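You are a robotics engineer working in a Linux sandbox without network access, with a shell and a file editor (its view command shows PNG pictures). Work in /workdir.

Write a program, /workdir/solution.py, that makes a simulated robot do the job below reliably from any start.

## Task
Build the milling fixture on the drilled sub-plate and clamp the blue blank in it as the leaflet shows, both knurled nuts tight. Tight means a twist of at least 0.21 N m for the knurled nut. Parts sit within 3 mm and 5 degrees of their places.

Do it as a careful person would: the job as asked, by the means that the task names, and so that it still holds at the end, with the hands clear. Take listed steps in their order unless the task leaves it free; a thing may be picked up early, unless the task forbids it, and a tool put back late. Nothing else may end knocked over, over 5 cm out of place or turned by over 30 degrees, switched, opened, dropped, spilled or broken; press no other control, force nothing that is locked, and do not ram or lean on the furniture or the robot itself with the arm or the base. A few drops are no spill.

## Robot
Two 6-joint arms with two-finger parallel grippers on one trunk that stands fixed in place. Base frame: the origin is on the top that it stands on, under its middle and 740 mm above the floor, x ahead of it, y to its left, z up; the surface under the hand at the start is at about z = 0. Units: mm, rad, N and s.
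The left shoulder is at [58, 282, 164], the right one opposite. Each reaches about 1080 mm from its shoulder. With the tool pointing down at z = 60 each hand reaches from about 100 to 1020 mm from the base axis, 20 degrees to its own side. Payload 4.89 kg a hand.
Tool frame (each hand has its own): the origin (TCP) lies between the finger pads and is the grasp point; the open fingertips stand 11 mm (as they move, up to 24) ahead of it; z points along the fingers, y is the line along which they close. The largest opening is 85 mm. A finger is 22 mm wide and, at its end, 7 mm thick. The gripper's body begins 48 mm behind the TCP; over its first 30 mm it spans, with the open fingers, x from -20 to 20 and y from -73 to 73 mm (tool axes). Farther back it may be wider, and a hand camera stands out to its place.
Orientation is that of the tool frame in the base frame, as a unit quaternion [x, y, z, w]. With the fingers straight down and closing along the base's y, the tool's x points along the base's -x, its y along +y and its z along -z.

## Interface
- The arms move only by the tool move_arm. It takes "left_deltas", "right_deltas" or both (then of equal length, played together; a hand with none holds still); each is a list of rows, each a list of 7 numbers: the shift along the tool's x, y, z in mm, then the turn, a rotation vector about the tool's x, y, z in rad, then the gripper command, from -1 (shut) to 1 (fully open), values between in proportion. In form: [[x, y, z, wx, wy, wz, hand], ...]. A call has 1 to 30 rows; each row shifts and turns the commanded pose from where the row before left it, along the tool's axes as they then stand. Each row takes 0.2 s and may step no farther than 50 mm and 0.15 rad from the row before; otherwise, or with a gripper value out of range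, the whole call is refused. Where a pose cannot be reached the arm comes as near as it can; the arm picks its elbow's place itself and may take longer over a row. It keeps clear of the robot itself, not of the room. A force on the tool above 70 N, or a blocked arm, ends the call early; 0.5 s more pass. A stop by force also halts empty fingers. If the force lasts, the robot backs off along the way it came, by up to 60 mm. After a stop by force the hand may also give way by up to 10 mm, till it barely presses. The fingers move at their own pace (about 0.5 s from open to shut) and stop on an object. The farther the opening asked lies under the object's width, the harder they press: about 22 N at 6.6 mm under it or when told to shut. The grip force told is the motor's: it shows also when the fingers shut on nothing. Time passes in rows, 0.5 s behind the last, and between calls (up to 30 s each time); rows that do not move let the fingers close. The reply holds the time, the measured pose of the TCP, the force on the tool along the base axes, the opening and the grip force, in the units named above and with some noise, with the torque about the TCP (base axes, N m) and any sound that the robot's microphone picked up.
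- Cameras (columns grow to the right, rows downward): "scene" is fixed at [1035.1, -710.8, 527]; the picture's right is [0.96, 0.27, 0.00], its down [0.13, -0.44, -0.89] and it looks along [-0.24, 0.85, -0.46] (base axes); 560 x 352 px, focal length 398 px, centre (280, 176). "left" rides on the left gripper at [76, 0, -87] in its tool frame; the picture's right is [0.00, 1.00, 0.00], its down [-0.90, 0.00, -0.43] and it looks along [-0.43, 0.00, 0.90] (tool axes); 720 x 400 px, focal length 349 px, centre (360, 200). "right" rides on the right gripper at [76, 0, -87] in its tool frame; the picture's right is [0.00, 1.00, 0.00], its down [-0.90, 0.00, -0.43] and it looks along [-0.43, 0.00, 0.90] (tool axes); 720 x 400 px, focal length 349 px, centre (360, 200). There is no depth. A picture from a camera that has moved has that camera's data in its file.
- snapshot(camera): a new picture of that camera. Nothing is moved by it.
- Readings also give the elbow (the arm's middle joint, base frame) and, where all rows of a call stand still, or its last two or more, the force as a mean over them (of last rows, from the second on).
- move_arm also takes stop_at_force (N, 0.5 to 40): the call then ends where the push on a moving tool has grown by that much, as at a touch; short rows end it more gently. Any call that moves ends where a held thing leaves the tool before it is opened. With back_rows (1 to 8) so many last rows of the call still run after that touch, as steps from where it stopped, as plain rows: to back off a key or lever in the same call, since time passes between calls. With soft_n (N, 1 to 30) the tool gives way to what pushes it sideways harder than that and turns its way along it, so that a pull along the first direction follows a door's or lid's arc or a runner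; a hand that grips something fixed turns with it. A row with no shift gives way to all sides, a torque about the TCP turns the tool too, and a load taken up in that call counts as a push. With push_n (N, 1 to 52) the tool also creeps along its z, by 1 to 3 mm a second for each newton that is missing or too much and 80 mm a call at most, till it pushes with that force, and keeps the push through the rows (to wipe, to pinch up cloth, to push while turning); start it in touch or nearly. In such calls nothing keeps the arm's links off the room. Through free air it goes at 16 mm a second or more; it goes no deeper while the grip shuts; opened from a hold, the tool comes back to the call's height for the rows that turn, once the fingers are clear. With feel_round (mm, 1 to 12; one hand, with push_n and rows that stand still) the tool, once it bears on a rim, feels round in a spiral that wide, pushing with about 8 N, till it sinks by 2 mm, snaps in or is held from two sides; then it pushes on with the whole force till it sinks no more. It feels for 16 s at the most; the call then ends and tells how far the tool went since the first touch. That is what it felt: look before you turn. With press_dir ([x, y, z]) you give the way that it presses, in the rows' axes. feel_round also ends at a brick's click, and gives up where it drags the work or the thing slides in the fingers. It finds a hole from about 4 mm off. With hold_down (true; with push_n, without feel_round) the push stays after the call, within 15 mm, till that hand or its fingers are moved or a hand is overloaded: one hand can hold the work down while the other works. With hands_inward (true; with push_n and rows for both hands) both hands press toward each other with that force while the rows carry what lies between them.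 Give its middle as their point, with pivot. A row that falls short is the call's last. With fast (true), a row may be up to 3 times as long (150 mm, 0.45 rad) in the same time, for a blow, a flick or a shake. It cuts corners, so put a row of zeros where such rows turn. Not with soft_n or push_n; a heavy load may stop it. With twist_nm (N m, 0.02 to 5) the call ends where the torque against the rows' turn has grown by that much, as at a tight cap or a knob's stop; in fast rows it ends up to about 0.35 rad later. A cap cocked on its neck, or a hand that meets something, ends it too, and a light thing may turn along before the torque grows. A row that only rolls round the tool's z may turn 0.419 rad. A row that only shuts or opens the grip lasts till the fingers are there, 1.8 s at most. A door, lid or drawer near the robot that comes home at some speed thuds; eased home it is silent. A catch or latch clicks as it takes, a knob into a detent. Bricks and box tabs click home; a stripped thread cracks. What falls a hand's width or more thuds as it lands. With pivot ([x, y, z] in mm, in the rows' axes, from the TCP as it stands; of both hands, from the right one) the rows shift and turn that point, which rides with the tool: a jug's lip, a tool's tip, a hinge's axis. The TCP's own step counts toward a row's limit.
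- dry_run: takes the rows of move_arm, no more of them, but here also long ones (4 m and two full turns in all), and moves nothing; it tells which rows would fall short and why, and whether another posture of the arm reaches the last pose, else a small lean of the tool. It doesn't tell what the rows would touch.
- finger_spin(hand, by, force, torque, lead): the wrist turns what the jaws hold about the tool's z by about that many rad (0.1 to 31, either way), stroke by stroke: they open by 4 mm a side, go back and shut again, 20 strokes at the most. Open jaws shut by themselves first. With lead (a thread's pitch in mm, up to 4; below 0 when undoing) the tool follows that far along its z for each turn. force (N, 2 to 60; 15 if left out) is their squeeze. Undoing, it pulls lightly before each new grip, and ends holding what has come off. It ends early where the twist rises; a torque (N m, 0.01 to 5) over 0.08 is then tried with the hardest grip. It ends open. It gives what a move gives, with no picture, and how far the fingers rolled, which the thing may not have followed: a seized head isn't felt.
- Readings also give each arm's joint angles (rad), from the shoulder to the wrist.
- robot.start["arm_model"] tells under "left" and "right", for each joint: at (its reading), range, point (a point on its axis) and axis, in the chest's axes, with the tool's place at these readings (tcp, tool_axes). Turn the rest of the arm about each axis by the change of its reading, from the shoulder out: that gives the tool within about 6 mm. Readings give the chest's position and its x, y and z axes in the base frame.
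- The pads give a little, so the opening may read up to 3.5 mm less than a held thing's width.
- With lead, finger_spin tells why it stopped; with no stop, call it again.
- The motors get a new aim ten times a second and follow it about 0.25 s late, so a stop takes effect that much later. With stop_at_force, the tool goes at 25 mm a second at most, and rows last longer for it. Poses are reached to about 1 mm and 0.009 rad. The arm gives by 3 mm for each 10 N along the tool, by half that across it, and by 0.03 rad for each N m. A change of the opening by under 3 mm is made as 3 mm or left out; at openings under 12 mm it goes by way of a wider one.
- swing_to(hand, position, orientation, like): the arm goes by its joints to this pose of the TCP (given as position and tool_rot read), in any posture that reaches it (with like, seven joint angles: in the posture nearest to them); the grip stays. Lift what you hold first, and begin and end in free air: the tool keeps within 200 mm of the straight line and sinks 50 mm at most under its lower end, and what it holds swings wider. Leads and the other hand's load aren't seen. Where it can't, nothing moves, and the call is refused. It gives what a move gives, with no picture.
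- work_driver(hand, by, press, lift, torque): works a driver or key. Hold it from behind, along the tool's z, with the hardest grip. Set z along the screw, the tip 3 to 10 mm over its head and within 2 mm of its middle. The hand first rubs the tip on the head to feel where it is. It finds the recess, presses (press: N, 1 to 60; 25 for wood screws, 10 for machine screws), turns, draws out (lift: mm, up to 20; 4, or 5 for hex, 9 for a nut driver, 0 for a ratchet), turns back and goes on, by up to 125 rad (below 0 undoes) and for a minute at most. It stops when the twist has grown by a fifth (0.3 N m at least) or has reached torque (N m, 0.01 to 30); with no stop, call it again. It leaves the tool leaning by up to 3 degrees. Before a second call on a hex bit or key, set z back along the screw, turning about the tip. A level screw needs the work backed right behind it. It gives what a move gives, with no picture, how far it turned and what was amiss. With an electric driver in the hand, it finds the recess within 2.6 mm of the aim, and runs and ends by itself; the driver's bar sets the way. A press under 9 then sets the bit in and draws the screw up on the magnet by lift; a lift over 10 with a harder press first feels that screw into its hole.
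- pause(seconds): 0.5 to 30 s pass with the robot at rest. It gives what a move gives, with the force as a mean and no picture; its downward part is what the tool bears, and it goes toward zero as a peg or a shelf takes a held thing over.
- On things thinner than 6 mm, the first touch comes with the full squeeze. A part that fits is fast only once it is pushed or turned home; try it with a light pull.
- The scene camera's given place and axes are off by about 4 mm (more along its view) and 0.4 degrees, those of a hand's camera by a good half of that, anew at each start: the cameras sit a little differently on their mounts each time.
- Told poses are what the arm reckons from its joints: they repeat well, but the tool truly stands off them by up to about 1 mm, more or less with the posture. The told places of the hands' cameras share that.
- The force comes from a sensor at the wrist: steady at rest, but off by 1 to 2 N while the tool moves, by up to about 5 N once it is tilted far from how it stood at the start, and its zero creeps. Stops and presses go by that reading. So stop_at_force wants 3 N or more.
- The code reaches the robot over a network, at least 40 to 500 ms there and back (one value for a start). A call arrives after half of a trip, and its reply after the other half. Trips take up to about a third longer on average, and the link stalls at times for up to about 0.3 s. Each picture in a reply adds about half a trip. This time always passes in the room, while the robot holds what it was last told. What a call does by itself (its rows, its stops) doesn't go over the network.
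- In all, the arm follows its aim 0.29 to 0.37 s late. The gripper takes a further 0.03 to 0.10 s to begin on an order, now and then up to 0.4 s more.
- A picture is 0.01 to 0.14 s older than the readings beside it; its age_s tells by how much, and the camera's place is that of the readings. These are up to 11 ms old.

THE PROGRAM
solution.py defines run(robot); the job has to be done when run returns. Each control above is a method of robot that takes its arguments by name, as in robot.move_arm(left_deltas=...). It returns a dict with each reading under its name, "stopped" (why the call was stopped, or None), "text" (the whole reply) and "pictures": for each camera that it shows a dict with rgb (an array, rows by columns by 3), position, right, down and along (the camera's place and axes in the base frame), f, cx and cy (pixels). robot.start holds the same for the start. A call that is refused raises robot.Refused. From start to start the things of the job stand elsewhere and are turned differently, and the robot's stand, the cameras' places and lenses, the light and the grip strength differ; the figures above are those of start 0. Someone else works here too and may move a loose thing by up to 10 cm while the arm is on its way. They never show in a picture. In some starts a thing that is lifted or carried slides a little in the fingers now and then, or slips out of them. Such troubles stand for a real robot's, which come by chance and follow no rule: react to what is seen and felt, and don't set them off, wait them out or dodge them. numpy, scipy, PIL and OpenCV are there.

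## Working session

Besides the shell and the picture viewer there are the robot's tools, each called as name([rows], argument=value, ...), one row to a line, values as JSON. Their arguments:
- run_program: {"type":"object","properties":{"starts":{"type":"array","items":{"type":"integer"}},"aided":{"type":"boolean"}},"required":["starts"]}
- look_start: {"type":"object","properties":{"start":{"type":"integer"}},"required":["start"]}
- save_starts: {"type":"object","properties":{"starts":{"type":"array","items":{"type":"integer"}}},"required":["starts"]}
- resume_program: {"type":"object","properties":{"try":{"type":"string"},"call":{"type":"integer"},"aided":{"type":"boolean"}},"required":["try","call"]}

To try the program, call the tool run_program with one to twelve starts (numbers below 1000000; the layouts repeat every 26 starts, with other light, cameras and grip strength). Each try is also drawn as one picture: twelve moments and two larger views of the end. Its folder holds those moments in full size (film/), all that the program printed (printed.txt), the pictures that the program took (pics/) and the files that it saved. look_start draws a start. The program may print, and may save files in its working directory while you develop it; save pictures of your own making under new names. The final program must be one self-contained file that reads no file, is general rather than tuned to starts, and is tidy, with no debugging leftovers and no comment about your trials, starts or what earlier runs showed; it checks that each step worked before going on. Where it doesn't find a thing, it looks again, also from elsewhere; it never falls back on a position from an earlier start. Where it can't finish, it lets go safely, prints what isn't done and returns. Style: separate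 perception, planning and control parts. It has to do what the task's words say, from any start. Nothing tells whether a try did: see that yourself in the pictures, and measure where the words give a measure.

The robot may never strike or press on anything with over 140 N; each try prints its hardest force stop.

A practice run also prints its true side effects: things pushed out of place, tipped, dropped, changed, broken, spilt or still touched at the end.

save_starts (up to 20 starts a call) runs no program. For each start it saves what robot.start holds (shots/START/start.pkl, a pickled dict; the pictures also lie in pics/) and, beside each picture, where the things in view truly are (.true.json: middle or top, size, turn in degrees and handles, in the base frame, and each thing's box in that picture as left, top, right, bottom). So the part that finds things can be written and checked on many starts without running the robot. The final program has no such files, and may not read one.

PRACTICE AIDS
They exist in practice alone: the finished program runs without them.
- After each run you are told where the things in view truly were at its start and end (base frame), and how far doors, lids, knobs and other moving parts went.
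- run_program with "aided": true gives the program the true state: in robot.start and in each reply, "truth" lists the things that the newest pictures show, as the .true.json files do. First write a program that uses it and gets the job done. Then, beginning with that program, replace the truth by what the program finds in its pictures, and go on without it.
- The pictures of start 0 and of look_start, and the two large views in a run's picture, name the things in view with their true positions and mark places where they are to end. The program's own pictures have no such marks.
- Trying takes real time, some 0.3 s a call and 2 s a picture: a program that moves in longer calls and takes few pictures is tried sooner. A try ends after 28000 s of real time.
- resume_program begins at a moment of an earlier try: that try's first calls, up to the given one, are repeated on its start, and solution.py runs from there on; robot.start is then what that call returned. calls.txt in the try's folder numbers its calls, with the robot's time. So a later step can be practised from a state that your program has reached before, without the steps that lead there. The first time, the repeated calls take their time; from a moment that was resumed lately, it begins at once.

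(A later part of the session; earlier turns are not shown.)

```bash
cd /workdir && cat src/a_geometry.py src/b_perception.py
```

```text
"""Builds the milling fixture on the sub-plate and clamps the blank in it.

The file has five parts: geometry (shapes of the parts), perception (finding them in the hand
cameras' pictures), planning (reach and clearance), control (guarded motions) and the job itself.
Lengths are in mm, angles in rad, forces in N; poses are 4 x 4 matrices in the base frame.
"""
import itertools
from dataclasses import dataclass, field

import cv2
import numpy as np
from scipy.optimize import least_squares
from scipy.spatial import ConvexHull
from scipy.spatial.transform import Rotation

# ======================================================================================
# Geometry
# ======================================================================================

UP = np.array([0.0, 0.0, 1.0])
TOOL_DOWN = np.diag([-1.0, 1.0, -1.0])
deg = np.radians


def unit(v):
    return v / np.maximum(np.linalg.norm(v, axis=-1, keepdims=True), 1e-9)


def wrap(angle):
    return (angle + np.pi) % (2 * np.pi) - np.pi


def turn(vector):
    return Rotation.from_rotvec(np.asarray(vector, float)).as_matrix()


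def turn_vector(matrix):
    return Rotation.from_matrix(matrix).as_rotvec()


def pose(position=(0, 0, 0), rotation=None):
    result = np.eye(4)
    result[:3, 3] = position
    if rotation is not None:
        result[:3, :3] = rotation
    return result


def flat_pose(x, y, z=0.0, yaw=0.0):
    return pose((x, y, z), turn((0, 0, yaw)))


def shifted(frame, shift):
    """The pose moved along the base axes."""
    return pose(frame[:3, 3] + shift, frame[:3, :3])


def inverse(frame):
    return pose(-frame[:3, :3].T @ frame[:3, 3], frame[:3, :3].T)


def apply(frame, points):
    return np.asarray(points, float) @ frame[:3, :3].T + frame[:3, 3]


def yaw_of(frame):
    return np.arctan2(frame[1, 0], frame[0, 0])


def apart(a, b):
    """Horizontal distance of two poses."""
    return float(np.linalg.norm(a[:2, 3] - b[:2, 3]))


def align(a, b):
    """The smallest rotation that takes direction a to direction b."""
    axis = np.cross(a, b)
    return turn(unit(axis) * np.arctan2(np.linalg.norm(axis), a @ b))


class Round:
    """An upright cylinder or cone, from radius r at z0 to r_top at z1."""

    def __init__(self, r, z0, z1, r_top=None, at=(0.0, 0.0), rims=(True, True)):
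        self.r, self.z0, self.z1 = r, z0, z1
        self.r_top = r if r_top is None else r_top
        self.at, self.rims = np.array(at, float), rims
        self.corners = np.array([(at[0] + a * r, at[1] + b * r, z)
                                 for a in (-1, 1) for b in (-1, 1) for z in (z0, z1)])

    def distance(self, points):
        side = np.linalg.norm(points[..., :2] - self.at, axis=-1) - max(self.r, self.r_top)
        end = np.maximum(self.z0 - points[..., 2], points[..., 2] - self.z1)
        return np.hypot(np.maximum(side, 0), np.maximum(end, 0)) + np.minimum(np.maximum(side, end), 0)

    def hides(self, eye, points, grow):
        ray, start = points - eye, eye[:2] - self.at
        a, b = (ray[:, :2] ** 2).sum(1) + 1e-9, ray[:, :2] @ start
        square = b * b - a * (start @ start - (min(self.r, self.r_top) + grow) ** 2)
        root = np.sqrt(np.maximum(square, 0))
        ends = (np.array([[self.z0 - grow], [self.z1 + grow]]) - eye[2]) / (ray[:, 2] + 1e-9)
        enter = np.maximum((-b - root) / a, ends.min(0))
        leave = np.minimum((-b + root) / a, ends.max(0))
        return (square > 0) & (np.maximum(enter, 0) < np.minimum(leave, 1))

    def edges(self, eye, step):
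        found = [circle(*self.at, z, r, step)
                 for z, r, drawn in zip((self.z0, self.z1), (self.r, self.r_top), self.rims) if drawn]
        toward = eye[:2] - self.at
        spread = np.arccos(min(1.0, self.r / max(np.linalg.norm(toward), 1e-6)))
        for sign in (-1, 1):
            angle = np.arctan2(toward[1], toward[0]) + sign * spread
            way = np.array([np.cos(angle), np.sin(angle)])
            found.append(segment((*(self.at + way * self.r), self.z0),
                                 (*(self.at + way * self.r_top), self.z1), step))
        return found


class Block:
    """The convex hull of some corners."""

    BEVELS = unit(np.array([v for v in itertools.product((-2, -1, 0, 1, 2), repeat=3)
                            if max(map(abs, v)) == 2], float))

    def __init__(self, corners, drawn=True):
        self.corners = np.array(corners, float)
        hull = ConvexHull(self.corners)
        self.faces = np.unique(hull.equations.round(6), axis=0)
        self.normals = np.vstack([self.faces[:, :3], self.BEVELS])
        self.support = (self.corners @ self.normals.T).max(0)
        on_face = np.abs(self.corners @ self.faces[:, :3].T + self.faces[:, 3]) < 0.01
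        pairs = itertools.combinations(range(len(self.corners)), 2) if drawn else ()
        self.lines = [self.corners[[i, j]] for i, j in pairs if (on_face[i] & on_face[j]).sum() >= 2]

    def distance(self, points):
        return (points @ self.normals.T - self.support).max(-1)

    def hides(self, eye, points, grow):
        height = self.faces[:, :3] @ eye + self.faces[:, 3] - grow
        rate = (points - eye) @ self.faces[:, :3].T + 1e-9
        crossing = -height / rate
        enter = np.where(rate < 0, crossing, 0).max(1)
        leave = np.where(rate > 0, crossing, 1).min(1)
        return np.maximum(enter, 0) < np.minimum(leave, 1)

    def edges(self, eye, step):
        return [segment(a, b, step) for a, b in self.lines]


def box(half_x, half_y, z0, z1, drawn=True):
    return Block(list(itertools.product((-half_x, half_x), (-half_y, half_y), (z0, z1))), drawn)


def circle(x, y, z, r, step):
    angle = np.linspace(0, 2 * np.pi, max(16, int(2 * np.pi * r / step)), endpoint=False)
    cos, sin, zero = np.cos(angle), np.sin(angle), np.zeros_like(angle)
    return np.stack([x + r * cos, y + r * sin, z + zero, -sin, cos, zero], 1)


def segment(a, b, step):
    a, b = np.array(a, float), np.array(b, float)
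    count = int(np.clip(np.linalg.norm(b - a) / step, 1, 40))
    share = (np.arange(count)[:, None] + 0.5) / count
    return np.hstack([a + share * (b - a), np.tile(unit(b - a), (count, 1))])


class Shape:
    """Convex solids, with the rims of holes as (x, y, z, radius)."""

    def __init__(self, solids, holes=(), step=1.5):
        self.solids, self.holes, self.step = solids, holes, step
        corners = np.vstack([solid.corners for solid in solids])
        self.low, self.high = corners.min(0), corners.max(0)
        self.middle = (self.low + self.high) / 2
        self.radius = np.linalg.norm(self.high - self.low) / 2
        self.skin = np.vstack([edge[:, :3] for solid in solids for edge in solid.edges(UP * 1e3, 8.0)])

    def distance(self, points):
        return np.min([solid.distance(points) for solid in self.solids], axis=0)

    def hides(self, eye, points, grow):
        return np.any([solid.hides(eye, points, grow) for solid in self.solids], axis=0)

    def outline(self, eye):
        """Points and tangents (n x 6) of the edges that show from the eye."""
        edges = [edge for solid in self.solids for edge in solid.edges(eye, self.step)]
        edges = np.vstack(edges + [circle(*hole, 1.5) for hole in self.holes])
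        return edges[~self.hides(eye, edges[:, :3] + 1.5 * unit(eye - edges[:, :3]), -0.25)]


# The sub-plate's frame: origin on the table, x along its length toward the single rest button.
PLATE_TOP, STUD_TOP, RACK_TOP, SHANK = 24.0, 90.0, 18.0, 12.0
BUTTON_HOLES = [(58.0, 0.0), (-58.0, 16.0), (-58.0, -16.0)]
PIN_HOLES = [(24.0, 0.0), (-24.0, 0.0)]
POST_HOLES = [(128.0, 0.0), (-128.0, 0.0)]
STUDS = [(92.0, 0.0), (-92.0, 0.0)]
SCREWS = [(x, y) for x in (-145.0, 145.0) for y in (-47.0, 47.0)]
STRAP_STUD_HOLE, STRAP_HEEL_HOLE = 5.0, -31.0
STAND_TOP = np.array([-57.0, 0.0, 265.0])
STAND_FOOT = np.array([96.5, 0.0, 0.0])
STAND_HALF_WIDTH = 210.0


def peg(*solids):
    """A part whose origin is the shoulder above its shank."""
    return Shape([Round(3.9, -SHANK + 1, 0, rims=(True, False)), *solids])


def across(points, half_width):
    return [(x, sign * half_width, z) for x, z in points for sign in (-1, 1)]


# Loose parts have their origin in the middle of their underside; a strap's nose points along x.
SHAPES = {
    "plate": Shape([box(160, 62, 0, PLATE_TOP)] + [Round(4, PLATE_TOP, STUD_TOP - 3, at=at) for at in STUDS],
                   [(*at, PLATE_TOP - 0.7, 4.5) for at in BUTTON_HOLES + PIN_HOLES + POST_HOLES]
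                   + [(*at, PLATE_TOP + 0.2, 6.0) for at in SCREWS], step=4),
    "rack": Shape([box(88, 45, 0, RACK_TOP)], step=4),
    "button": peg(Round(8, 0, 12)),
    "pin": peg(Round(8, 0, 10), Round(5, 10, 24, rims=(True, False)), Round(5, 24, 28, 3.5, rims=(False, True))),
    "post": peg(Round(10, 0, 36), Round(3, 36, 43)),
    "blank": Shape([box(72, 27, 0, 24)], [(*at, 23.5, 5.7) for at in PIN_HOLES], step=3),
    "strap": Shape([Block(across([(-43, 0), (-43, 12), (23, 0), (23, 12)], 13) + across([(43, 0), (43, 5)], 9))],
                   [(STRAP_STUD_HOLE, 0, 11.7, 5.5), (STRAP_HEEL_HOLE, 0, 11.7, 4.5)], step=2),
    "washer": Shape([Round(11.5, 0, 8)], [(0, 0, 7.7, 4.7)]),
    "nut": Shape([Round(10, 0, 6, rims=(True, False)), Round(15, 6, 18)], [(0, 0, 17.7, 4.2)]),
    "stand": Shape([Block(across([(96.5, 0), (-57, 265), (-59.5, 263.5), (93, 0)], STAND_HALF_WIDTH)),
                    box(96.5, STAND_HALF_WIDTH, 0, 3),
                    Block(across([(90, 0), (-90, 0), (-40, 228)], 135), drawn=False)], step=10),
}
PEGS = ("button", "pin", "post")
WIDTHS = {"button": 16.0, "pin": 16.0, "post": 20.0, "blank": 54.0, "strap": 26.0, "washer": 23.0, "nut": 30.0}


@dataclass(eq=False)
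class Body:
    """A thing in the room, where it was last seen."""
    kind: str
    pose: np.ndarray
    shape: Shape = field(default=None, repr=False)

    def __post_init__(self):
        self.shape = self.shape or SHAPES[self.kind]

    @property
    def middle(self):
        return apply(self.pose, self.shape.middle)

    def distance(self, points, radii=0.0, horizon=40.0):
        """Distance from spheres; beyond the horizon it is that of the bounding box."""
        local = apply(inverse(self.pose), points)
        outside = np.maximum(np.maximum(self.shape.low - local, local - self.shape.high), 0)
        result = np.sqrt((outside ** 2).sum(-1))
        near = result - radii < horizon
        if near.any():
            result[near] = self.shape.distance(local[near])
        return result - radii


def fingertip(gap):
    """How far the fingertips stand ahead of the TCP; the linkage carries them forward as they shut."""
    return np.sqrt(57.5 ** 2 - (gap / 2 - 5.7) ** 2) - 33.0


def finger_spheres(gap):
    """Both fingers as spheres (x, y, z, radius) in the tool frame."""
    half, tip = gap / 2, fingertip(gap)
    one = [(x, half + y, tip, 0) for x in (-11, 0, 11) for y in (0, 7)]
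    one += [(x, half + 3.7, tip - z, 3.7) for x in (-7.4, -2.5, 2.5, 7.4) for z in (3.7, 9, 15, 21, 27, 33)]
    one += [(x, half + 7, tip - z, 6.5) for x in (-4.5, 4.5) for z in (12, 20, 28, 36)]
    one += [(x, half + 24, tip - 50, 10) for x in (-5, 5)]
    for share in (0.0, 0.3, 0.6):
        one += [(x, (half + 9) * (1 - share) + 13 * share, (tip - 46) * (1 - share) - 78 * share, 9)
                for x in (-11, 0, 11)]
    for share in (0.35, 0.7, 1.0):
        one.append((0, (half + 24) * (1 - share) + (55 + gap / 12) * share,
                    (tip - 50) * (1 - share) - (63 + gap / 3.6) * share, 14))
    one = np.array(one, float)
    return np.vstack([one, one * (1, -1, 1, 1)])


PALM_SPHERES = np.array([(0, -24, -74, 22), (0, 24, -74, 22), (0, 0, -68, 21), (0, 0, -120, 46),
                         (0, 0, -160, 44), (0, 0, -200, 44), (0, 0, -245, 48), (0, 0, -270, 44),
                         (80, -9, -92, 21), (80, 9, -92, 21), (55, 0, -108, 12),
                         (-46, -10, -98, 24), (-46, 10, -98, 24)], float)


# ======================================================================================
# Perception
# ======================================================================================

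class View:
    """One picture, with its camera's pose (x right, y down, z along) and the hand that took it."""

    def __init__(self, picture, mount_error=np.eye(4), tool=None, gap=85.0):
        axes = np.stack([picture["right"], picture["down"], picture["along"]], 1)
        self.told = pose(picture["position"], Rotation.from_matrix(axes).as_matrix())
        self.camera = self.told @ mount_error
        self.f, self.centre = picture["f"], np.array([picture["cx"], picture["cy"]]) - 0.5
        self.rgb = cv2.GaussianBlur(picture["rgb"].astype(np.float32), (0, 0), 0.7)
        self.size = np.array(self.rgb.shape[1::-1])
        self.tool, self.gap = tool, gap

    @property
    def eye(self):
        return self.camera[:3, 3]

    def pixels(self, local):
        """Pixels of points given in the camera's frame."""
        return self.centre + self.f * local[..., :2] / np.maximum(local[..., 2:], 1.0)

    def project(self, points):
        return self.pixels(apply(inverse(self.camera), points))

    def on_level(self, pixels, z):
        """Where the rays through these pixels meet a level plane."""
        flat = (np.asarray(pixels, float) - self.centre) / self.f
        rays = np.concatenate([flat, np.ones_like(flat[..., :1])], -1) @ self.camera[:3, :3].T
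        return self.eye + rays * ((z - self.eye[2]) / np.minimum(rays[..., 2:], -1e-3))

    def sample(self, pixels, image=None):
        pixels = pixels.astype(np.float32)
        return cv2.remap(self.rgb if image is None else image, pixels[..., 0], pixels[..., 1],
                         cv2.INTER_LINEAR, borderMode=cv2.BORDER_REPLICATE)

    def hand_mask(self, margin=1.0):
        """The pixels that the fingers cover."""
        mask = np.zeros(self.rgb.shape[:2], np.uint8)
        if self.tool is not None:
            spheres = finger_spheres(self.gap)
            local = apply(inverse(self.camera) @ self.tool, spheres[:, :3])
            radii = self.f * (spheres[:, 3] + margin) * np.linalg.norm(local, axis=1) / local[:, 2] ** 2
            for (u, v), radius, depth in zip(self.pixels(local), radii, local[:, 2]):
                if depth > 20:
                    cv2.circle(mask, (round(u), round(v)), round(radius), 1, -1)
        return mask > 0

    def shows(self, points, blockers=()):
        """Which points lie in the picture with neither a finger nor a body before them."""
        pixels = self.project(points)
        clear = np.all((pixels > 3) & (pixels < self.size - 4), axis=1)
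        if self.tool is not None:
            spheres = finger_spheres(self.gap)
            centres = apply(self.tool, spheres[:, :3]) - self.eye
            length = np.linalg.norm(points - self.eye, axis=1, keepdims=True)
            along = np.clip(((points - self.eye) / length) @ centres.T, 0, length)
            reach = ((points - self.eye) / length) @ centres.T
< truncated lines 348-360 >
...ixels(self, edges, to_camera):
        """Pixels of edge points, and the edges' normals in the picture."""
        pixels = self.pixels(apply(to_camera, edges[:, :3]))
        tangents = unit(self.pixels(apply(to_camera, edges[:, :3] + 0.2 * edges[:, 3:])) - pixels)
        return pixels, tangents[:, ::-1] * (1, -1)

    def contrast(self, pixels, normals):
        """How strongly the colour changes along the normals, relative to the brightness there."""
        before, after = self.sample(pixels - 0.8 * normals), self.sample(pixels + 0.8 * normals)
        return np.linalg.norm(after - before, axis=-1) / ((after + before).mean(-1) / 2 + 45)


EDGE_CONTRAST = 0.10


def edge_support(contrast):
    return contrast ** 2 / (contrast ** 2 + EDGE_CONTRAST ** 2)


def nearest_edges(view, pixels, normals, reach):
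    """Offset of the best edge within reach along each normal, and how sure that edge is."""
    offsets = np.arange(-reach - 0.5, reach + 0.6, 0.5)
    contrast = view.contrast(pixels[:, None] + offsets[None, :, None] * normals[:, None], normals[:, None])
    left, middle, right = contrast[:, :-2], contrast[:, 1:-1], contrast[:, 2:]
    merit = np.sqrt(middle) * ((middle >= left) & (middle > right)) * np.exp(-(offsets[1:-1] / reach) ** 2)
    rows, best = np.arange(len(pixels)), merit.argmax(1)
    left, middle, right = left[rows, best], middle[rows, best], right[rows, best]
    fine = 0.25 * (right - left) / np.maximum(2 * middle - left - right, 1e-6)
    return offsets[1:-1][best] + np.clip(fine, -0.5, 0.5), edge_support(middle) * (merit[rows, best] > 0)


def fit_edges(views, edges, to_camera, spread, reaches=(4, 3, 2, 2, 1.5)):
    """Fits parameters, zero at first, so that each view's edges lie on edges of its picture.

    to_camera(parameters, view) places the edges before the camera; spread is the parameters'
    standard deviation before the fit. Returns the parameters and the share of edges matched.
    """
    spread = np.asarray(spread, float)
    values, quality = np.zeros(len(spread)), 0.0
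    pairs = [(view, part) for view, part in zip(views, edges) if len(part)]
    for reach in reaches if pairs else ():
        slopes, offsets, weights = [], [], []
        for view, part in pairs:
            pixels, normals = view.edge_pixels(part, to_camera(values, view))
            offset, weight = nearest_edges(view, pixels, normals, reach)
            moved = [view.pixels(apply(to_camera(values + nudge, view), part[:, :3]))
                     for nudge in np.diag(spread * 0.01)]
            slopes.append(np.stack([((m - pixels) * normals).sum(1) * 100 for m in moved], 1))
            offsets.append(offset)
            weights.append(weight)
        slope, offset, weight = np.vstack(slopes), np.concatenate(offsets), np.concatenate(weights)
        step = np.zeros(len(spread))
        for _ in range(5):
            trust = weight / (1 + ((offset - slope @ step) / (0.35 * reach)) ** 2)
            step = np.linalg.solve((slope.T * trust) @ slope + np.eye(len(spread)),
                                   (slope.T * trust) @ offset - values / spread)
        values = values + step * spread
        quality = float(np.mean(weight * np.exp(-0.5 * ((offset - slope @ step) / 0.8) ** 2)))
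    return values, quality


def nudged(frame, values, axes=np.eye(3), about=None):
    """The pose shifted by values[:3] and turned by values[3:], both along the given axes."""
    about = frame[:3, 3] if about is None else about
    rotation = turn(axes @ values[3:])
    return pose(about + axes @ values[:3] + rotation @ (frame[:3, 3] - about), rotation @ frame[:3, :3])


def best_shift(view, shape, frame, blockers, shifts):
    """The shift (of those given, base axes) that brings a shape's outline best onto edges."""
    edges = view.visible_edges(shape, frame, blockers)
    if len(edges) < 12:
        return frame, 0.0
    edges = edges[::1 + len(edges) // 120]
    _, normals = view.edge_pixels(edges, inverse(view.camera) @ frame)
    pixels = view.project(apply(frame, edges[:, :3])[None] + shifts[:, None])
    scores = edge_support(view.contrast(pixels, normals[None])).mean(1)
    return shifted(frame, shifts[scores.argmax()]), float(scores.max())


def grid(span, step, a=(1, 0, 0), b=(0, 1, 0)):
    ticks = np.arange(-round(span / step), round(span / step) + 1) * step
    return (ticks[:, None, None] * np.array(a) + ticks[None, :, None] * np.array(b)).reshape(-1, 3)


def refine(views, shape, frame, blockers, spread, axes=np.eye(3), about=None, reaches=(4, 3, 2, 2, 1.5)):
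    """Fits a pose to the pictures; spread holds the uncertainty of its three shifts and turns."""
    edges = [view.visible_edges(shape, frame, blockers) for view in views]
    if sum(map(len, edges)) < 12:
        return frame, 0.0
    values, quality = fit_edges(views, edges, lambda v, view: inverse(view.camera) @ nudged(frame, v, axes, about),
                                np.maximum(spread, 1e-6), reaches)
    return nudged(frame, values, axes, about), quality


def locate(view, kind, frame, blockers, span=5.0, yaw_span=0.0):
    """Finds a resting part close to where it is expected. Returns its pose and the fit's quality."""
    shape = SHAPES[kind]
    step = max(0.7, np.linalg.norm(frame[:3, 3] - view.eye) / view.f * 1.3)
    yaws = np.linspace(-yaw_span, yaw_span, 1 + 2 * int(yaw_span / deg(2)))
    tries = [best_shift(view, shape, nudged(frame, np.array([0, 0, 0, 0, 0, yaw])), blockers, grid(span, step))
             for yaw in yaws]
    frame = max(tries, key=lambda found: found[1])[0]
    return refine([view], shape, frame, blockers, (3, 3, 0.1, 0, 0, 0.05 if yaw_span else 0), reaches=(2.5, 2, 1.5))


def dark_spots(view):
    """Pixels of small round spots that are much darker than what surrounds them."""
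    grey = view.rgb.mean(2)
    around = cv2.morphologyEx(grey, cv2.MORPH_CLOSE, np.ones((25, 25), np.uint8))
    count, _, stats, centres = cv2.connectedComponentsWithStats((grey < 0.62 * around).astype(np.uint8))
    width, height, area = stats[1:, 2], stats[1:, 3], stats[1:, 4]
    keep = (area > 12) & (area < 500) & (area > 0.55 * width * height) & (np.abs(np.log(width / height)) < 0.6)
    return centres[1:][keep]


def find_plate(view):
    """The sub-plate's pose from its pattern of holes, or None."""
    pattern = np.array(BUTTON_HOLES + PIN_HOLES + POST_HOLES + SCREWS) @ (1, 1j)
    spots = view.on_level(dark_spots(view), PLATE_TOP)[:, :2] @ (1, 1j)
    best, most = None, 7.0
    for i, j in itertools.permutations(range(len(spots)), 2):
        for m, n in ((3, 6), (4, 5), (0, 4), (5, 6), (7, 10), (8, 9)):
            factor = (spots[j] - spots[i]) / (pattern[n] - pattern[m])
            if abs(abs(factor) - 1) < 0.035:
                origin = spots[i] - factor * pattern[m]
                miss = np.abs(origin + factor * pattern[:, None] - spots).min(1)
                matched = np.exp(-(miss / 4) ** 2).sum()
                if matched > most:
                    best, most = flat_pose(origin.real, origin.imag, 0, np.angle(factor)), matched
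    return best


def calibrate(views, plate, blockers):
    """Finds how a hand's camera truly sits on its mount, from several views of the sub-plate.

    Returns that error as a pose in the camera's frame, the plate's pose and the fit's quality.
    """
    shape, spread = SHAPES["plate"], np.array([2.5] * 3 + [0.005] * 3 + [4, 4, 0.05, 1e-4, 1e-4, 0.02])
    points, pixels = [], []
    for view in views:
        seen = locate(view, "plate", plate, blockers, span=9, yaw_span=deg(2))[0]
        seen = refine([view], shape, seen, blockers, (3, 3, 3, 0.005, 0.005, 0.01), reaches=(4, 4, 3, 2, 1.5))[0]
        points.append(view.visible_edges(shape, seen, blockers))
        pixels.append(view.project(apply(seen, points[-1][:, :3])))

    def to_camera(values, view):
        return inverse(view.told @ nudged(np.eye(4), values[:6])) @ nudged(plate, values[6:])

    def misfit(scaled):
        errors = [view.pixels(apply(to_camera(scaled * spread, view), edges[:, :3])) - wanted
                  for view, edges, wanted in zip(views, points, pixels)]
        return np.concatenate([error.ravel() * 0.3 for error in errors] + [scaled])

    rough = least_squares(misfit, np.zeros(12)).x * spread
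    fine, quality = fit_edges(views, points, lambda v, view: to_camera(rough + v, view), spread / 2, (2, 1.5, 1.5))
    return nudged(np.eye(4), (rough + fine)[:6]), nudged(plate, (rough + fine)[6:]), quality


def hue(rgb):
    """Red and blue against green, which shade hardly changes."""
    logs = np.log(rgb + 10.0)
    return logs[..., ::2] - logs[..., 1:2]


@dataclass
class Palette:
    """The hues of the table and of bare metal, as one camera sees them."""
    table: np.ndarray
    metal: np.ndarray

    @classmethod
    def around(cls, view, plate):
        points = grid(220, 10)
        inside = (abs(points[:, 0]) < 150) & (abs(points[:, 1]) < 55)
        beside = (abs(points[:, 1]) > 85) & (abs(points[:, 1]) < 130)
        samples = [apply(plate, points[beside]), apply(plate, points[inside] + PLATE_TOP * UP)]
        return cls(*(np.median(hue(view.sample(view.project(p[view.shows(p)])[None])[0]), axis=0) for p in samples))

    def classes(self, view):
        """Masks of the pixels that are grey or warm, blue, and red."""
        hues = hue(cv2.GaussianBlur(view.rgb, (0, 0), 0.8))
        way = self.metal - self.table
        greyness = (hues - self.table) @ way / (way @ way)
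        red = hues[..., 0] - self.metal[0] > 0.45
        return greyness > 0.55, (hues[..., 1] - self.table[1] > 0.2) & (greyness < 0.3), red


def footprint(view, bodies, grow=3):
    """The pixels that these bodies cover."""
    mask = np.zeros(view.rgb.shape[:2], np.uint8)
    for body in bodies:
        for solid in body.shape.solids:
            local = apply(inverse(view.camera) @ body.pose, solid.corners)
            if local[:, 2].min() > 10:
                cv2.fillConvexPoly(mask, cv2.convexHull(view.pixels(local).clip(-2e4, 2e4).astype(np.int32)), 1)
    return cv2.dilate(mask, np.ones((2 * grow + 1,) * 2, np.uint8)) > 0


def blobs(view, mask, level):
    """The mask's patches as rectangles on a level: pose (x along the longer side), length, width."""
    mask = cv2.morphologyEx((mask & ~view.hand_mask(2.0)).astype(np.uint8), cv2.MORPH_OPEN, np.ones((3, 3), np.uint8))
    for contour in cv2.findContours(mask, cv2.RETR_EXTERNAL, cv2.CHAIN_APPROX_SIMPLE)[0]:
        if cv2.contourArea(contour) > 25:
            centre, sides, angle = cv2.minAreaRect(view.on_level(contour[:, 0], level)[:, :2].astype(np.float32))
            yield flat_pose(*centre, 0, deg(angle + 90 * (sides[1] > sides[0]))), max(sides), min(sides)


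GOOD_FIT = 0.45


def find_loose(view, palette, fixed):
    """The blank, straps, washers and nuts that lie on the table, as (quality, Body)."""
    grey, blue, _ = palette.classes(view)
    free = ~footprint(view, fixed)
    guesses = [[("blank", frame)] for frame, length, width in blobs(view, blue & free, 12)
               if 100 < length < 190 and 35 < width < 95]
    for frame, length, width in blobs(view, grey & free, 10):
        if 62 < length < 115 and 16 < width < 50:
            guesses.append([("strap", frame), ("strap", frame @ flat_pose(0, 0, 0, np.pi))])
        elif 15 < length < 55 and width > 12:
            guesses.append([("washer", frame), ("nut", frame)])
    found = []
    for options in guesses:
        fits = [(kind, *locate(view, kind, frame, fixed, *SEARCH[kind])) for kind, frame in options]
        kind, frame, quality = max(fits, key=lambda fit: fit[2])
        if quality > GOOD_FIT:
            found.append((quality, Body(kind, frame)))
    return found


SEARCH = {"blank": (16, deg(8)), "strap": (12, deg(8)), "washer": (7, 0), "nut": (12, 0)}


def find_rack(view, palette):
    """The red rack that holds the pegs, or None."""
    for frame, length, width in blobs(view, palette.classes(view)[2], RACK_TOP / 2):
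        if 150 < length < 230 and 70 < width < 130:
            frame, quality = locate(view, "rack", frame, [], 14, deg(4))
            if quality > GOOD_FIT:
                return Body("rack", frame)
    return None


def find_pegs(view, rack, counts):
    """The pegs that stand in the rack; the more intricate kinds claim their places first."""
    tiles = [rack.pose @ pose((x, y, RACK_TOP)) for x in np.arange(-70, 71, 20) for y in (-30, -10, 10, 30)]
    found = []
    for kind in ("post", "pin", "button"):
        fits = sorted((locate(view, kind, tile, [rack], 10.0) for tile in tiles), key=lambda fit: -fit[1])
        wanted = len(found) + counts[kind]
        for frame, quality in fits:
            if len(found) < wanted and quality > GOOD_FIT and all(apart(frame, b.pose) > 25 for b in found):
                found.append(Body(kind, frame))
    return found


def find_stand(view, plate):
    """The leaflet stand that the view shows best, fitted from one of its long level edges, or None."""
    grey = np.clip(view.rgb.mean(2), 0, 255).astype(np.uint8)
    segments = cv2.createLineSegmentDetector().detect(grey)[0]
    segments = np.zeros((0, 2, 2)) if segments is None else segments.reshape(-1, 2, 2)
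    segments = segments[np.argsort(-np.linalg.norm(segments[:, 0] - segments[:, 1], axis=1))[:30]]
    shape, guesses = SHAPES["stand"], []
    for ends, edge in itertools.product(segments, (STAND_TOP, STAND_FOOT, -STAND_FOOT)):
        a, b = view.on_level(ends, edge[2])
        length = np.linalg.norm(b - a)
        if 90 < length < 2 * STAND_HALF_WIDTH + 25:
            slides = np.arange(-1, 1.001, 0.02)[:, None] * (STAND_HALF_WIDTH + 15 - length / 2) * unit(b - a)
            for quarter in (-1, 1):
                yaw = np.arctan2(b[1] - a[1], b[0] - a[0]) + quarter * np.pi / 2
                guesses.append(best_shift(view, shape, flat_pose(*(a + b) / 2, yaw) @ pose(-edge), [], slides))
    top_ends = STAND_TOP + np.outer((-0.8, 0.8), (0, STAND_HALF_WIDTH, 0))
    plausible = [frame for frame, _ in sorted(guesses, key=lambda guess: -guess[1])
                 if view.shows(apply(frame, top_ends)).all() and Body("stand", frame).distance(plate.middle[None]) > 70]
    fits = [refit_stand(view, frame, 1.0) for frame in plausible[:8]]
    frame, quality = max(fits, key=lambda fit: fit[1], default=(None, 0.0))
    return Body("stand", frame) if quality > GOOD_FIT else None


def refit_stand(view, frame, height_spread):
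    for _ in range(2):
        frame, quality = refine([view], SHAPES["stand"], frame, [], (8, 8, height_spread, 0, 0, 0.03),
                                reaches=(5, 4, 3, 2))
    return frame, quality


def find_held(view, load):
    """Where a held part sits in the tool frame, and the fit's quality."""
    frame, quality = refine([view], load.shape, view.tool @ load.pose, [], (1.0, 0.4, 0.3, 0.002, 0.03, 0.004),
                            view.tool[:3, :3], reaches=(5, 4, 3, 2, 1.5))
    return inverse(view.tool) @ frame, quality
```

```bash
cd /workdir && sed -n 55,80p src/b_perception.py; cat src/c_planning.py
```

```text
        pixels = self.project(points)
        clear = np.all((pixels > 3) & (pixels < self.size - 4), axis=1)
        if self.tool is not None:
            spheres = finger_spheres(self.gap)
            centres = apply(self.tool, spheres[:, :3]) - self.eye
            length = np.linalg.norm(points - self.eye, axis=1, keepdims=True)
            along = np.clip(((points - self.eye) / length) @ centres.T, 0, length)
            reach = ((points - self.eye) / length) @ centres.T
            square = (centres ** 2).sum(1) - 2 * along * reach + along ** 2
            clear &= np.all(square > (spheres[:, 3] + 1.3) ** 2, axis=1)
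        for body in blockers:
            back = inverse(body.pose)
            lifted = points + 3.0 * unit(self.eye - points)
            clear &= ~body.shape.hides(apply(back, self.eye), apply(back, lifted), 0.4)
        return clear & (points[:, 2] > -3)

    def visible_edges(self, shape, frame, blockers):
        edges = shape.outline(apply(inverse(frame), self.eye))
        return edges[self.shows(apply(frame, edges[:, :3]), blockers)] if len(edges) else edges

    def edge_pixels(self, edges, to_camera):
        """Pixels of edge points, and the edges' normals in the picture."""
        pixels = self.pixels(apply(to_camera, edges[:, :3]))
        tangents = unit(self.pixels(apply(to_camera, edges[:, :3] + 0.2 * edges[:, 3:])) - pixels)
        return pixels, tangents[:, ::-1] * (1, -1)



# ======================================================================================
# Planning
# ======================================================================================

ROLL_LIMIT = 2.85
NEEDED = np.array([5.0, 8.0, 0.7])       # least spare reach, arm clearance and hand clearance
WANTED = np.array([35.0, 30.0, 6.0])     # more than this brings no further benefit
STANDOFF = 55.0                          # the hand looks at a part from this far back
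LEANS = deg([0, 7, -7, 14, -14, 21, -21, 28, -28, 35, -35])
FINGER_FLOOR = {"button": 1.6, "pin": 1.6, "post": 12.0, "blank": 4.0, "strap": 1.6, "washer": 1.4, "nut": 4.5}
ENTRY = {"button": SHANK, "pin": SHANK, "post": SHANK, "blank": 16.0, "strap": 30.0, "washer": 18.0, "nut": 10.0}


def tool_pose(position, yaw, lean=0.0):
    """The tool pointing down, turned by yaw and leaning about its closing axis, camera side low."""
    return pose(position, turn((0, 0, yaw)) @ turn((0, -lean, 0)) @ TOOL_DOWN)


def backed(tool, distance):
    return shifted(tool, -distance * tool[:3, 2])


def raised(frame, height):
    return shifted(frame, height * UP)


def on_all(frames, points):
    """Points placed by each of several poses."""
    return np.einsum("nij,mj->nmi", frames[:, :3, :3], points) + frames[:, None, :3, 3]


class Reach:
    """Closed-form model of one arm with its elbow up, for reach and clearance."""

    def __init__(self, start, side):
        model = start["arm_model"][side]
        base, shoulder, _, elbow, wrist, knuckle, roll = np.array(model["point"]) + start["chest position"]
        axes = unit(np.array(model["axis"]))
        self.base, self.outward = base, np.sign(base[1])
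        self.upper, self.fore = (np.linalg.norm(np.cross(link, axes[1])) for link in (elbow - shoulder, wrist - elbow))
        self.upper_offset, self.fore_offset, self.hand_offset = (
            abs((point - base) @ axes[1]) for point in (shoulder, elbow, knuckle))
        self.neck = abs((roll - knuckle) @ axes[5])
        self.hand = abs((np.add(model["tcp"], start["chest position"]) - knuckle) @ axes[6])

    def solve(self, tools):
        """Spare reach, the wrist's roll and spheres round the links, for each tool pose."""
        along = tools[:, :3, 2]
        head = tools[:, :3, 3] - self.hand * along - self.base
        span = np.maximum(np.hypot(head[:, 0], head[:, 1]), self.hand_offset)
        heading = np.arctan2(head[:, 1], head[:, 0]) + self.outward * np.arcsin(self.hand_offset / span)
        ahead = np.stack([np.cos(heading), np.sin(heading), 0 * heading], 1)
        inward = self.outward * np.cross(ahead, UP)
        neck = self.outward * unit(np.cross(inward, along))
        wrist = head - self.neck * neck - self.hand_offset * inward
        length = np.linalg.norm(wrist, axis=1)
        cosine = (self.upper ** 2 + length ** 2 - self.fore ** 2) / (2 * self.upper * length)
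        rise = np.arctan2(wrist[:, 2], (wrist * ahead).sum(1)) + np.arccos(np.clip(cosine, -1, 1))
        elbow = self.upper * (np.cos(rise)[:, None] * ahead + np.sin(rise)[:, None] * UP)
        roll = np.arctan2(-(tools[:, :3, 1] * neck).sum(1), -(tools[:, :3, 0] * neck).sum(1))
        spare = np.min([self.upper + self.fore - length, length - 230, 300 * (ROLL_LIMIT - abs(roll))], axis=0)
        links = [(share * elbow + self.upper_offset * inward, 50 if share < 0.75 else 77)
                 for share in (0.25, 0.33, 0.41, 0.49, 0.57, 0.65, 0.73, 0.8, 0.87, 0.94, 1.0)]
        links += [(elbow + offset * inward, 66) for offset in (20, 55, 90)]
        links += [(elbow + share * (wrist - elbow) + self.fore_offset * inward, 62 - 14 * share)
                  for share in np.linspace(0, 1, 11)]
        links += [(wrist + offset * inward, 50) for offset in (-15, 50, 90, 130)]
        links += [(head - share * self.neck * neck, 48) for share in (0, 0.5, 1, 1.2)]
        centres = np.stack([centre for centre, _ in links], 1) + self.base
        return spare, roll, heading, centres, np.array([radius for _, radius in links], float)

    def margins(self, tools, gap, obstacles, load=None):
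        """Spare reach, arm clearance and hand clearance (n x 3); load is a Body in the tool frame."""
        tools = np.asarray(tools)
        spare, _, _, centres, radii = self.solve(tools)
        result = np.stack([spare, 0 * spare - 1, 0 * spare - 1], 1)
        live = spare > -30
        hand = np.vstack([finger_spheres(gap), PALM_SPHERES])
        if load is not None:
            hand = np.vstack([hand, np.pad(apply(load.pose, load.shape.skin), ((0, 0), (0, 1)))])
        parts = ((centres[live], radii), (on_all(tools[live], hand[:, :3]), hand[:, 3]))
        for column, (points, radii) in enumerate(parts if live.any() else (), 1):
            low, high = points.min(1) - radii.max() - 40, points.max(1) + radii.max() + 40
            clear = (points[..., 2] - radii).min(1)
            for body in obstacles:
                near = np.linalg.norm(np.clip(body.middle, low, high) - body.middle, axis=1) < body.shape.radius
                if near.any():
                    clear[near] = np.minimum(clear[near], body.distance(points[near], radii).min(1))
            result[live, column] = clear
        return result

    def merit(self, tools, gap, obstacles, lift=0.0):
        """How comfortably the hand works at each pose, coming and going; -inf where it cannot."""
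        tools = np.asarray(tools)
        result = np.full(len(tools), -np.inf)
        live = np.flatnonzero(np.all(self.margins(tools, gap, obstacles) >= NEEDED, axis=1))
        if len(live):
            ways = [[way for share in (0.12, 0.35, 0.65, 1.0)
                     for way in (backed(tools[i], share * STANDOFF), raised(tools[i], max(6.0, share * lift)))]
                    for i in live]
            least = self.margins(np.concatenate(ways), gap, obstacles).reshape(len(live), -1, 3).min(1)
            comfort = np.sqrt(np.clip((least - NEEDED) / (WANTED - NEEDED), 0, 1)).sum(1)
            result[live] = np.where(np.all(least >= NEEDED, axis=1), comfort, -np.inf)
        return result

    def coordinates(self, tool):
        """Position, lean vector and unwrapped yaw: straight lines in these keep the roll in range."""
        _, roll, heading, _, _ = self.solve(tool[None])
        lean = align(-UP, tool[:3, 2])
        yaw, guess = yaw_of(lean.T @ tool[:3, :3] @ TOOL_DOWN), heading[0] + roll[0]
        return np.array([*tool[:3, 3], *turn_vector(lean)[:2], guess + wrap(yaw - guess)])

    def line(self, start, goal, step=10.0, turn_step=0.05):
        """Evenly spaced poses after start, up to goal."""
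        a, b = self.coordinates(start), self.coordinates(goal)
        count = int(max(np.linalg.norm(b[:3] - a[:3]) / step, np.linalg.norm(b[3:] - a[3:]) / turn_step)) + 1
        return [pose(c[:3], turn((c[3], c[4], 0)) @ turn((0, 0, c[5])) @ TOOL_DOWN)
                for c in np.linspace(a, b, count + 1)[1:]]

    def route(self, start, goal, gap, obstacles, load=None):
        """Waypoints of a short, clear way to the goal, or None."""
        needed = np.minimum((2.0, 8.0, 9.0), self.margins([start, goal], gap, obstacles, load).min(0) - 0.5)

        def clear(a, b):
            poses = self.line(a, b)
            return all(np.all(self.margins(some, gap, obstacles, load) >= needed) for some in (poses[::5], poses))

        def exits(end):
            inward = unit((self.base - end[:3, 3]) * (1, 1, 0))
            spots = [shifted(end, height * UP + share * height * inward) for share in (0, 0.5, 1.2)
                     for height in (12, 25, 40, 60, 85, 120, 170, 230, 300) if end[2, 3] + height < 560]
            return [end] + [spot for spot in spots if clear(end, spot)]

        def length(stops):
            steps = np.diff([stop[:3, 3] for stop in stops], axis=0)
            return np.linalg.norm(steps, axis=1).sum()

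        if clear(start, goal):
            return [goal]
        for first, last in sorted(itertools.product(exits(start), exits(goal)),
                                  key=lambda pair: length([start, *pair, goal])):
            if clear(first, last):
                return [stop for stop in (first, last) if stop is not start and stop is not goal] + [goal]
        return None


def grips(kind, lean):
    """Tool poses, in a part's own frame, that hold it with the pads flat on its sides."""
    depth = 7.0
    height = FINGER_FLOOR[kind] + depth * np.cos(lean) + 11 * abs(np.sin(lean))
    yaws = (0.0, np.pi) if kind in ("blank", "strap") else deg(np.arange(0, 360, 15))
    along = -6.0 if kind == "strap" else 0.0
    return [backed(tool_pose((along, 0, height), yaw, lean), fingertip(WIDTHS[kind]) - depth) for yaw in yaws]


def opening(kind):
    return WIDTHS[kind] + 12.0


@dataclass
class Transfer:
    """A hand's pose in the part's frame, and the part's pose at its goal."""
    grip: np.ndarray
    goal: np.ndarray
    merit: float


def plan_transfer(reach, kind, source, goal, obstacles, leans=LEANS):
    """The best grip that serves both where a part lies and where it is to go, or None."""
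    best = None
    for lean in leans:
        bonus = -1.8 * abs(lean) - 3.0 * max(0.0, lean - 0.1) - 0.4 * (lean != 0)
        if best is not None and best.merit >= 6 + bonus:
            continue
        held = np.array(grips(kind, lean))
        picks = reach.merit(source @ held, opening(kind), obstacles, clearing_height(kind, source))
        if np.isinf(picks).all():
            continue
        places = reach.merit(goal @ held, opening(kind), obstacles, clearing_height(kind, goal))
        rolls = [reach.solve(end @ held)[1] for end in (source, goal)]
        merit = (picks - 0.1 * abs(rolls[0]))[:, None] + (places - 0.1 * abs(rolls[1])) + bonus
        if kind == "strap":
            merit[~np.eye(len(held), dtype=bool)] = -np.inf
        i, j = np.unravel_index(merit.argmax(), merit.shape)
        if merit[i, j] > (best.merit if best else -np.inf):
            best = Transfer(held[i], goal @ held[j] @ inverse(held[i]), merit[i, j])
    return best


def clearing_height(kind, frame):
    """How far a part is raised straight up to come clear of where it rests."""
    return (ENTRY[kind] if frame[2, 3] > RACK_TOP / 2 else 0.0) + 12.0


PRESS_GAP = 70.0


def presses(lean):
    """Tool poses, in the blank's frame, that set both open fingertips on its top face."""
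    corner = np.array([11.0 * np.sign(lean), 0, fingertip(PRESS_GAP)])
    return [tool_pose((0, 0, SHAPES["blank"].high[2]), yaw + skew, lean) @ pose(-corner)
            for yaw in (-np.pi / 2, np.pi / 2) for skew in deg([-24, -12, 0, 12, 24])]


def slides_freely(shape, start, end, obstacles, margin):
    """Whether a part can be slid over the table from one pose to the other."""
    shift, angle = end[:3, 3] - start[:3, 3], wrap(yaw_of(end) - yaw_of(start))
    frames = np.array([nudged(start, share * np.array([*shift, 0, 0, angle])) for share in np.linspace(0, 1, 12)])
    points = on_all(frames, shape.skin)
    for body in obstacles:
        clear = body.distance(points).min(1)
        if clear.min() < min(margin, clear[0] - 0.5):
            return False
    return True


def plan_drag(reach, source, goal, obstacles):
    """How to slide the blank under two fingertips from source to goal, or None."""
    if not slides_freely(SHAPES["blank"], source, goal, obstacles, 7.0):
        return None
    leans = deg([0, 12, 22, 30, 36])
    held = np.concatenate([presses(lean) for lean in leans])
    merit = sum(reach.merit(end @ held, PRESS_GAP, obstacles) for end in (source, goal))
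    merit -= np.repeat(leans, len(held) // len(leans)) + abs(held[:, 1, 1])
    return Transfer(held[merit.argmax()], goal, merit.max()) if np.isfinite(merit.max()) else None


def plan_staging(reach, kind, source, goal, obstacles, leans):
    """How to bring a part to a nearby spot on the table from which it can go to its goal, or None."""
    turns = deg([0, 15, -15, 30, -30, 45, -45]) if kind in ("blank", "strap") else [0.0]
    shifts = [s for s in grid(160, 16) if (s * (reach.base - source[:3, 3]))[:2].sum() >= 0 and s[0] <= 0]
    moves = sorted(((np.linalg.norm(shift) / 200 + 1.2 * abs(angle), (*shift, 0, 0, angle))
                    for shift in shifts for angle in turns), key=lambda move: move[0])
    spots = np.array([nudged(source, np.array(move)) for _, move in moves])
    spare = np.max([reach.solve(spots @ grip)[0] for lean in leans for grip in grips(kind, lean)], axis=0)
    best, tried = None, 0
    for (cost, _), spot in itertools.compress(zip(moves, spots), spare > 22):
        if min(body.distance(apply(spot, SHAPES[kind].skin)).min() for body in obstacles) < 20:
            continue
        tried += 1
        if tried > 150:
            break
        onward = plan_transfer(reach, kind, spot, goal, obstacles, leans)
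        if onward is None or (best is not None and onward.merit - cost <= best.merit):
            continue
        plan = (plan_drag(reach, source, spot, obstacles) if kind == "blank"
                else plan_transfer(reach, kind, source, spot, obstacles))
        if plan is not None:
            best = Transfer(plan.grip, plan.goal, onward.merit - cost)
    return best


STAND_GAP = 50.0


def plan_slide(reach, stand, goal, obstacles):
    """How to slide a leaflet stand to its goal by the middle of its top edge, or None."""
    down = unit(STAND_FOOT - STAND_TOP)
    held = np.array([pose(STAND_TOP, np.stack([side, np.cross(down, side), down], 1))
                     for side in (np.array([0.0, 1, 0]), np.array([0.0, -1, 0]))])
    merit = sum(reach.merit(end @ held, STAND_GAP, obstacles + [Body("stand", end)]) for end in (stand.pose, goal))
    if np.isinf(merit.max()) or not slides_freely(stand.shape, stand.pose, goal, obstacles, 10.0):
        return None
    return Transfer(held[merit.argmax()], goal, merit.max())


def plan_views(reach, mount, start, point, distance, obstacles, yaws=deg(np.arange(-150, 151, 30))):
    """Tool poses that show a point well clear of the fingers, the handiest and steepest first."""
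    ahead = apply(mount, unit(np.array([0, -0.14, 1])) * distance)
    options = [(yaw, lean) for yaw in yaws for lean in deg([-18, -9, 0, 10, 20, 30])]
    tools = np.array([tool_pose(point, yaw, lean) @ pose(-ahead) for yaw, lean in options])
    clear = np.all(reach.margins(tools, 85.0, obstacles) > (15, 15, 25), axis=1)
    yaw_now = reach.coordinates(start)[5]
    cost = np.array([0.3 * abs(yaw - yaw_now) + 0.2 * abs(yaw) + 2 * lean for yaw, lean in options])
    return list(tools[clear][np.argsort(cost[clear])])
```

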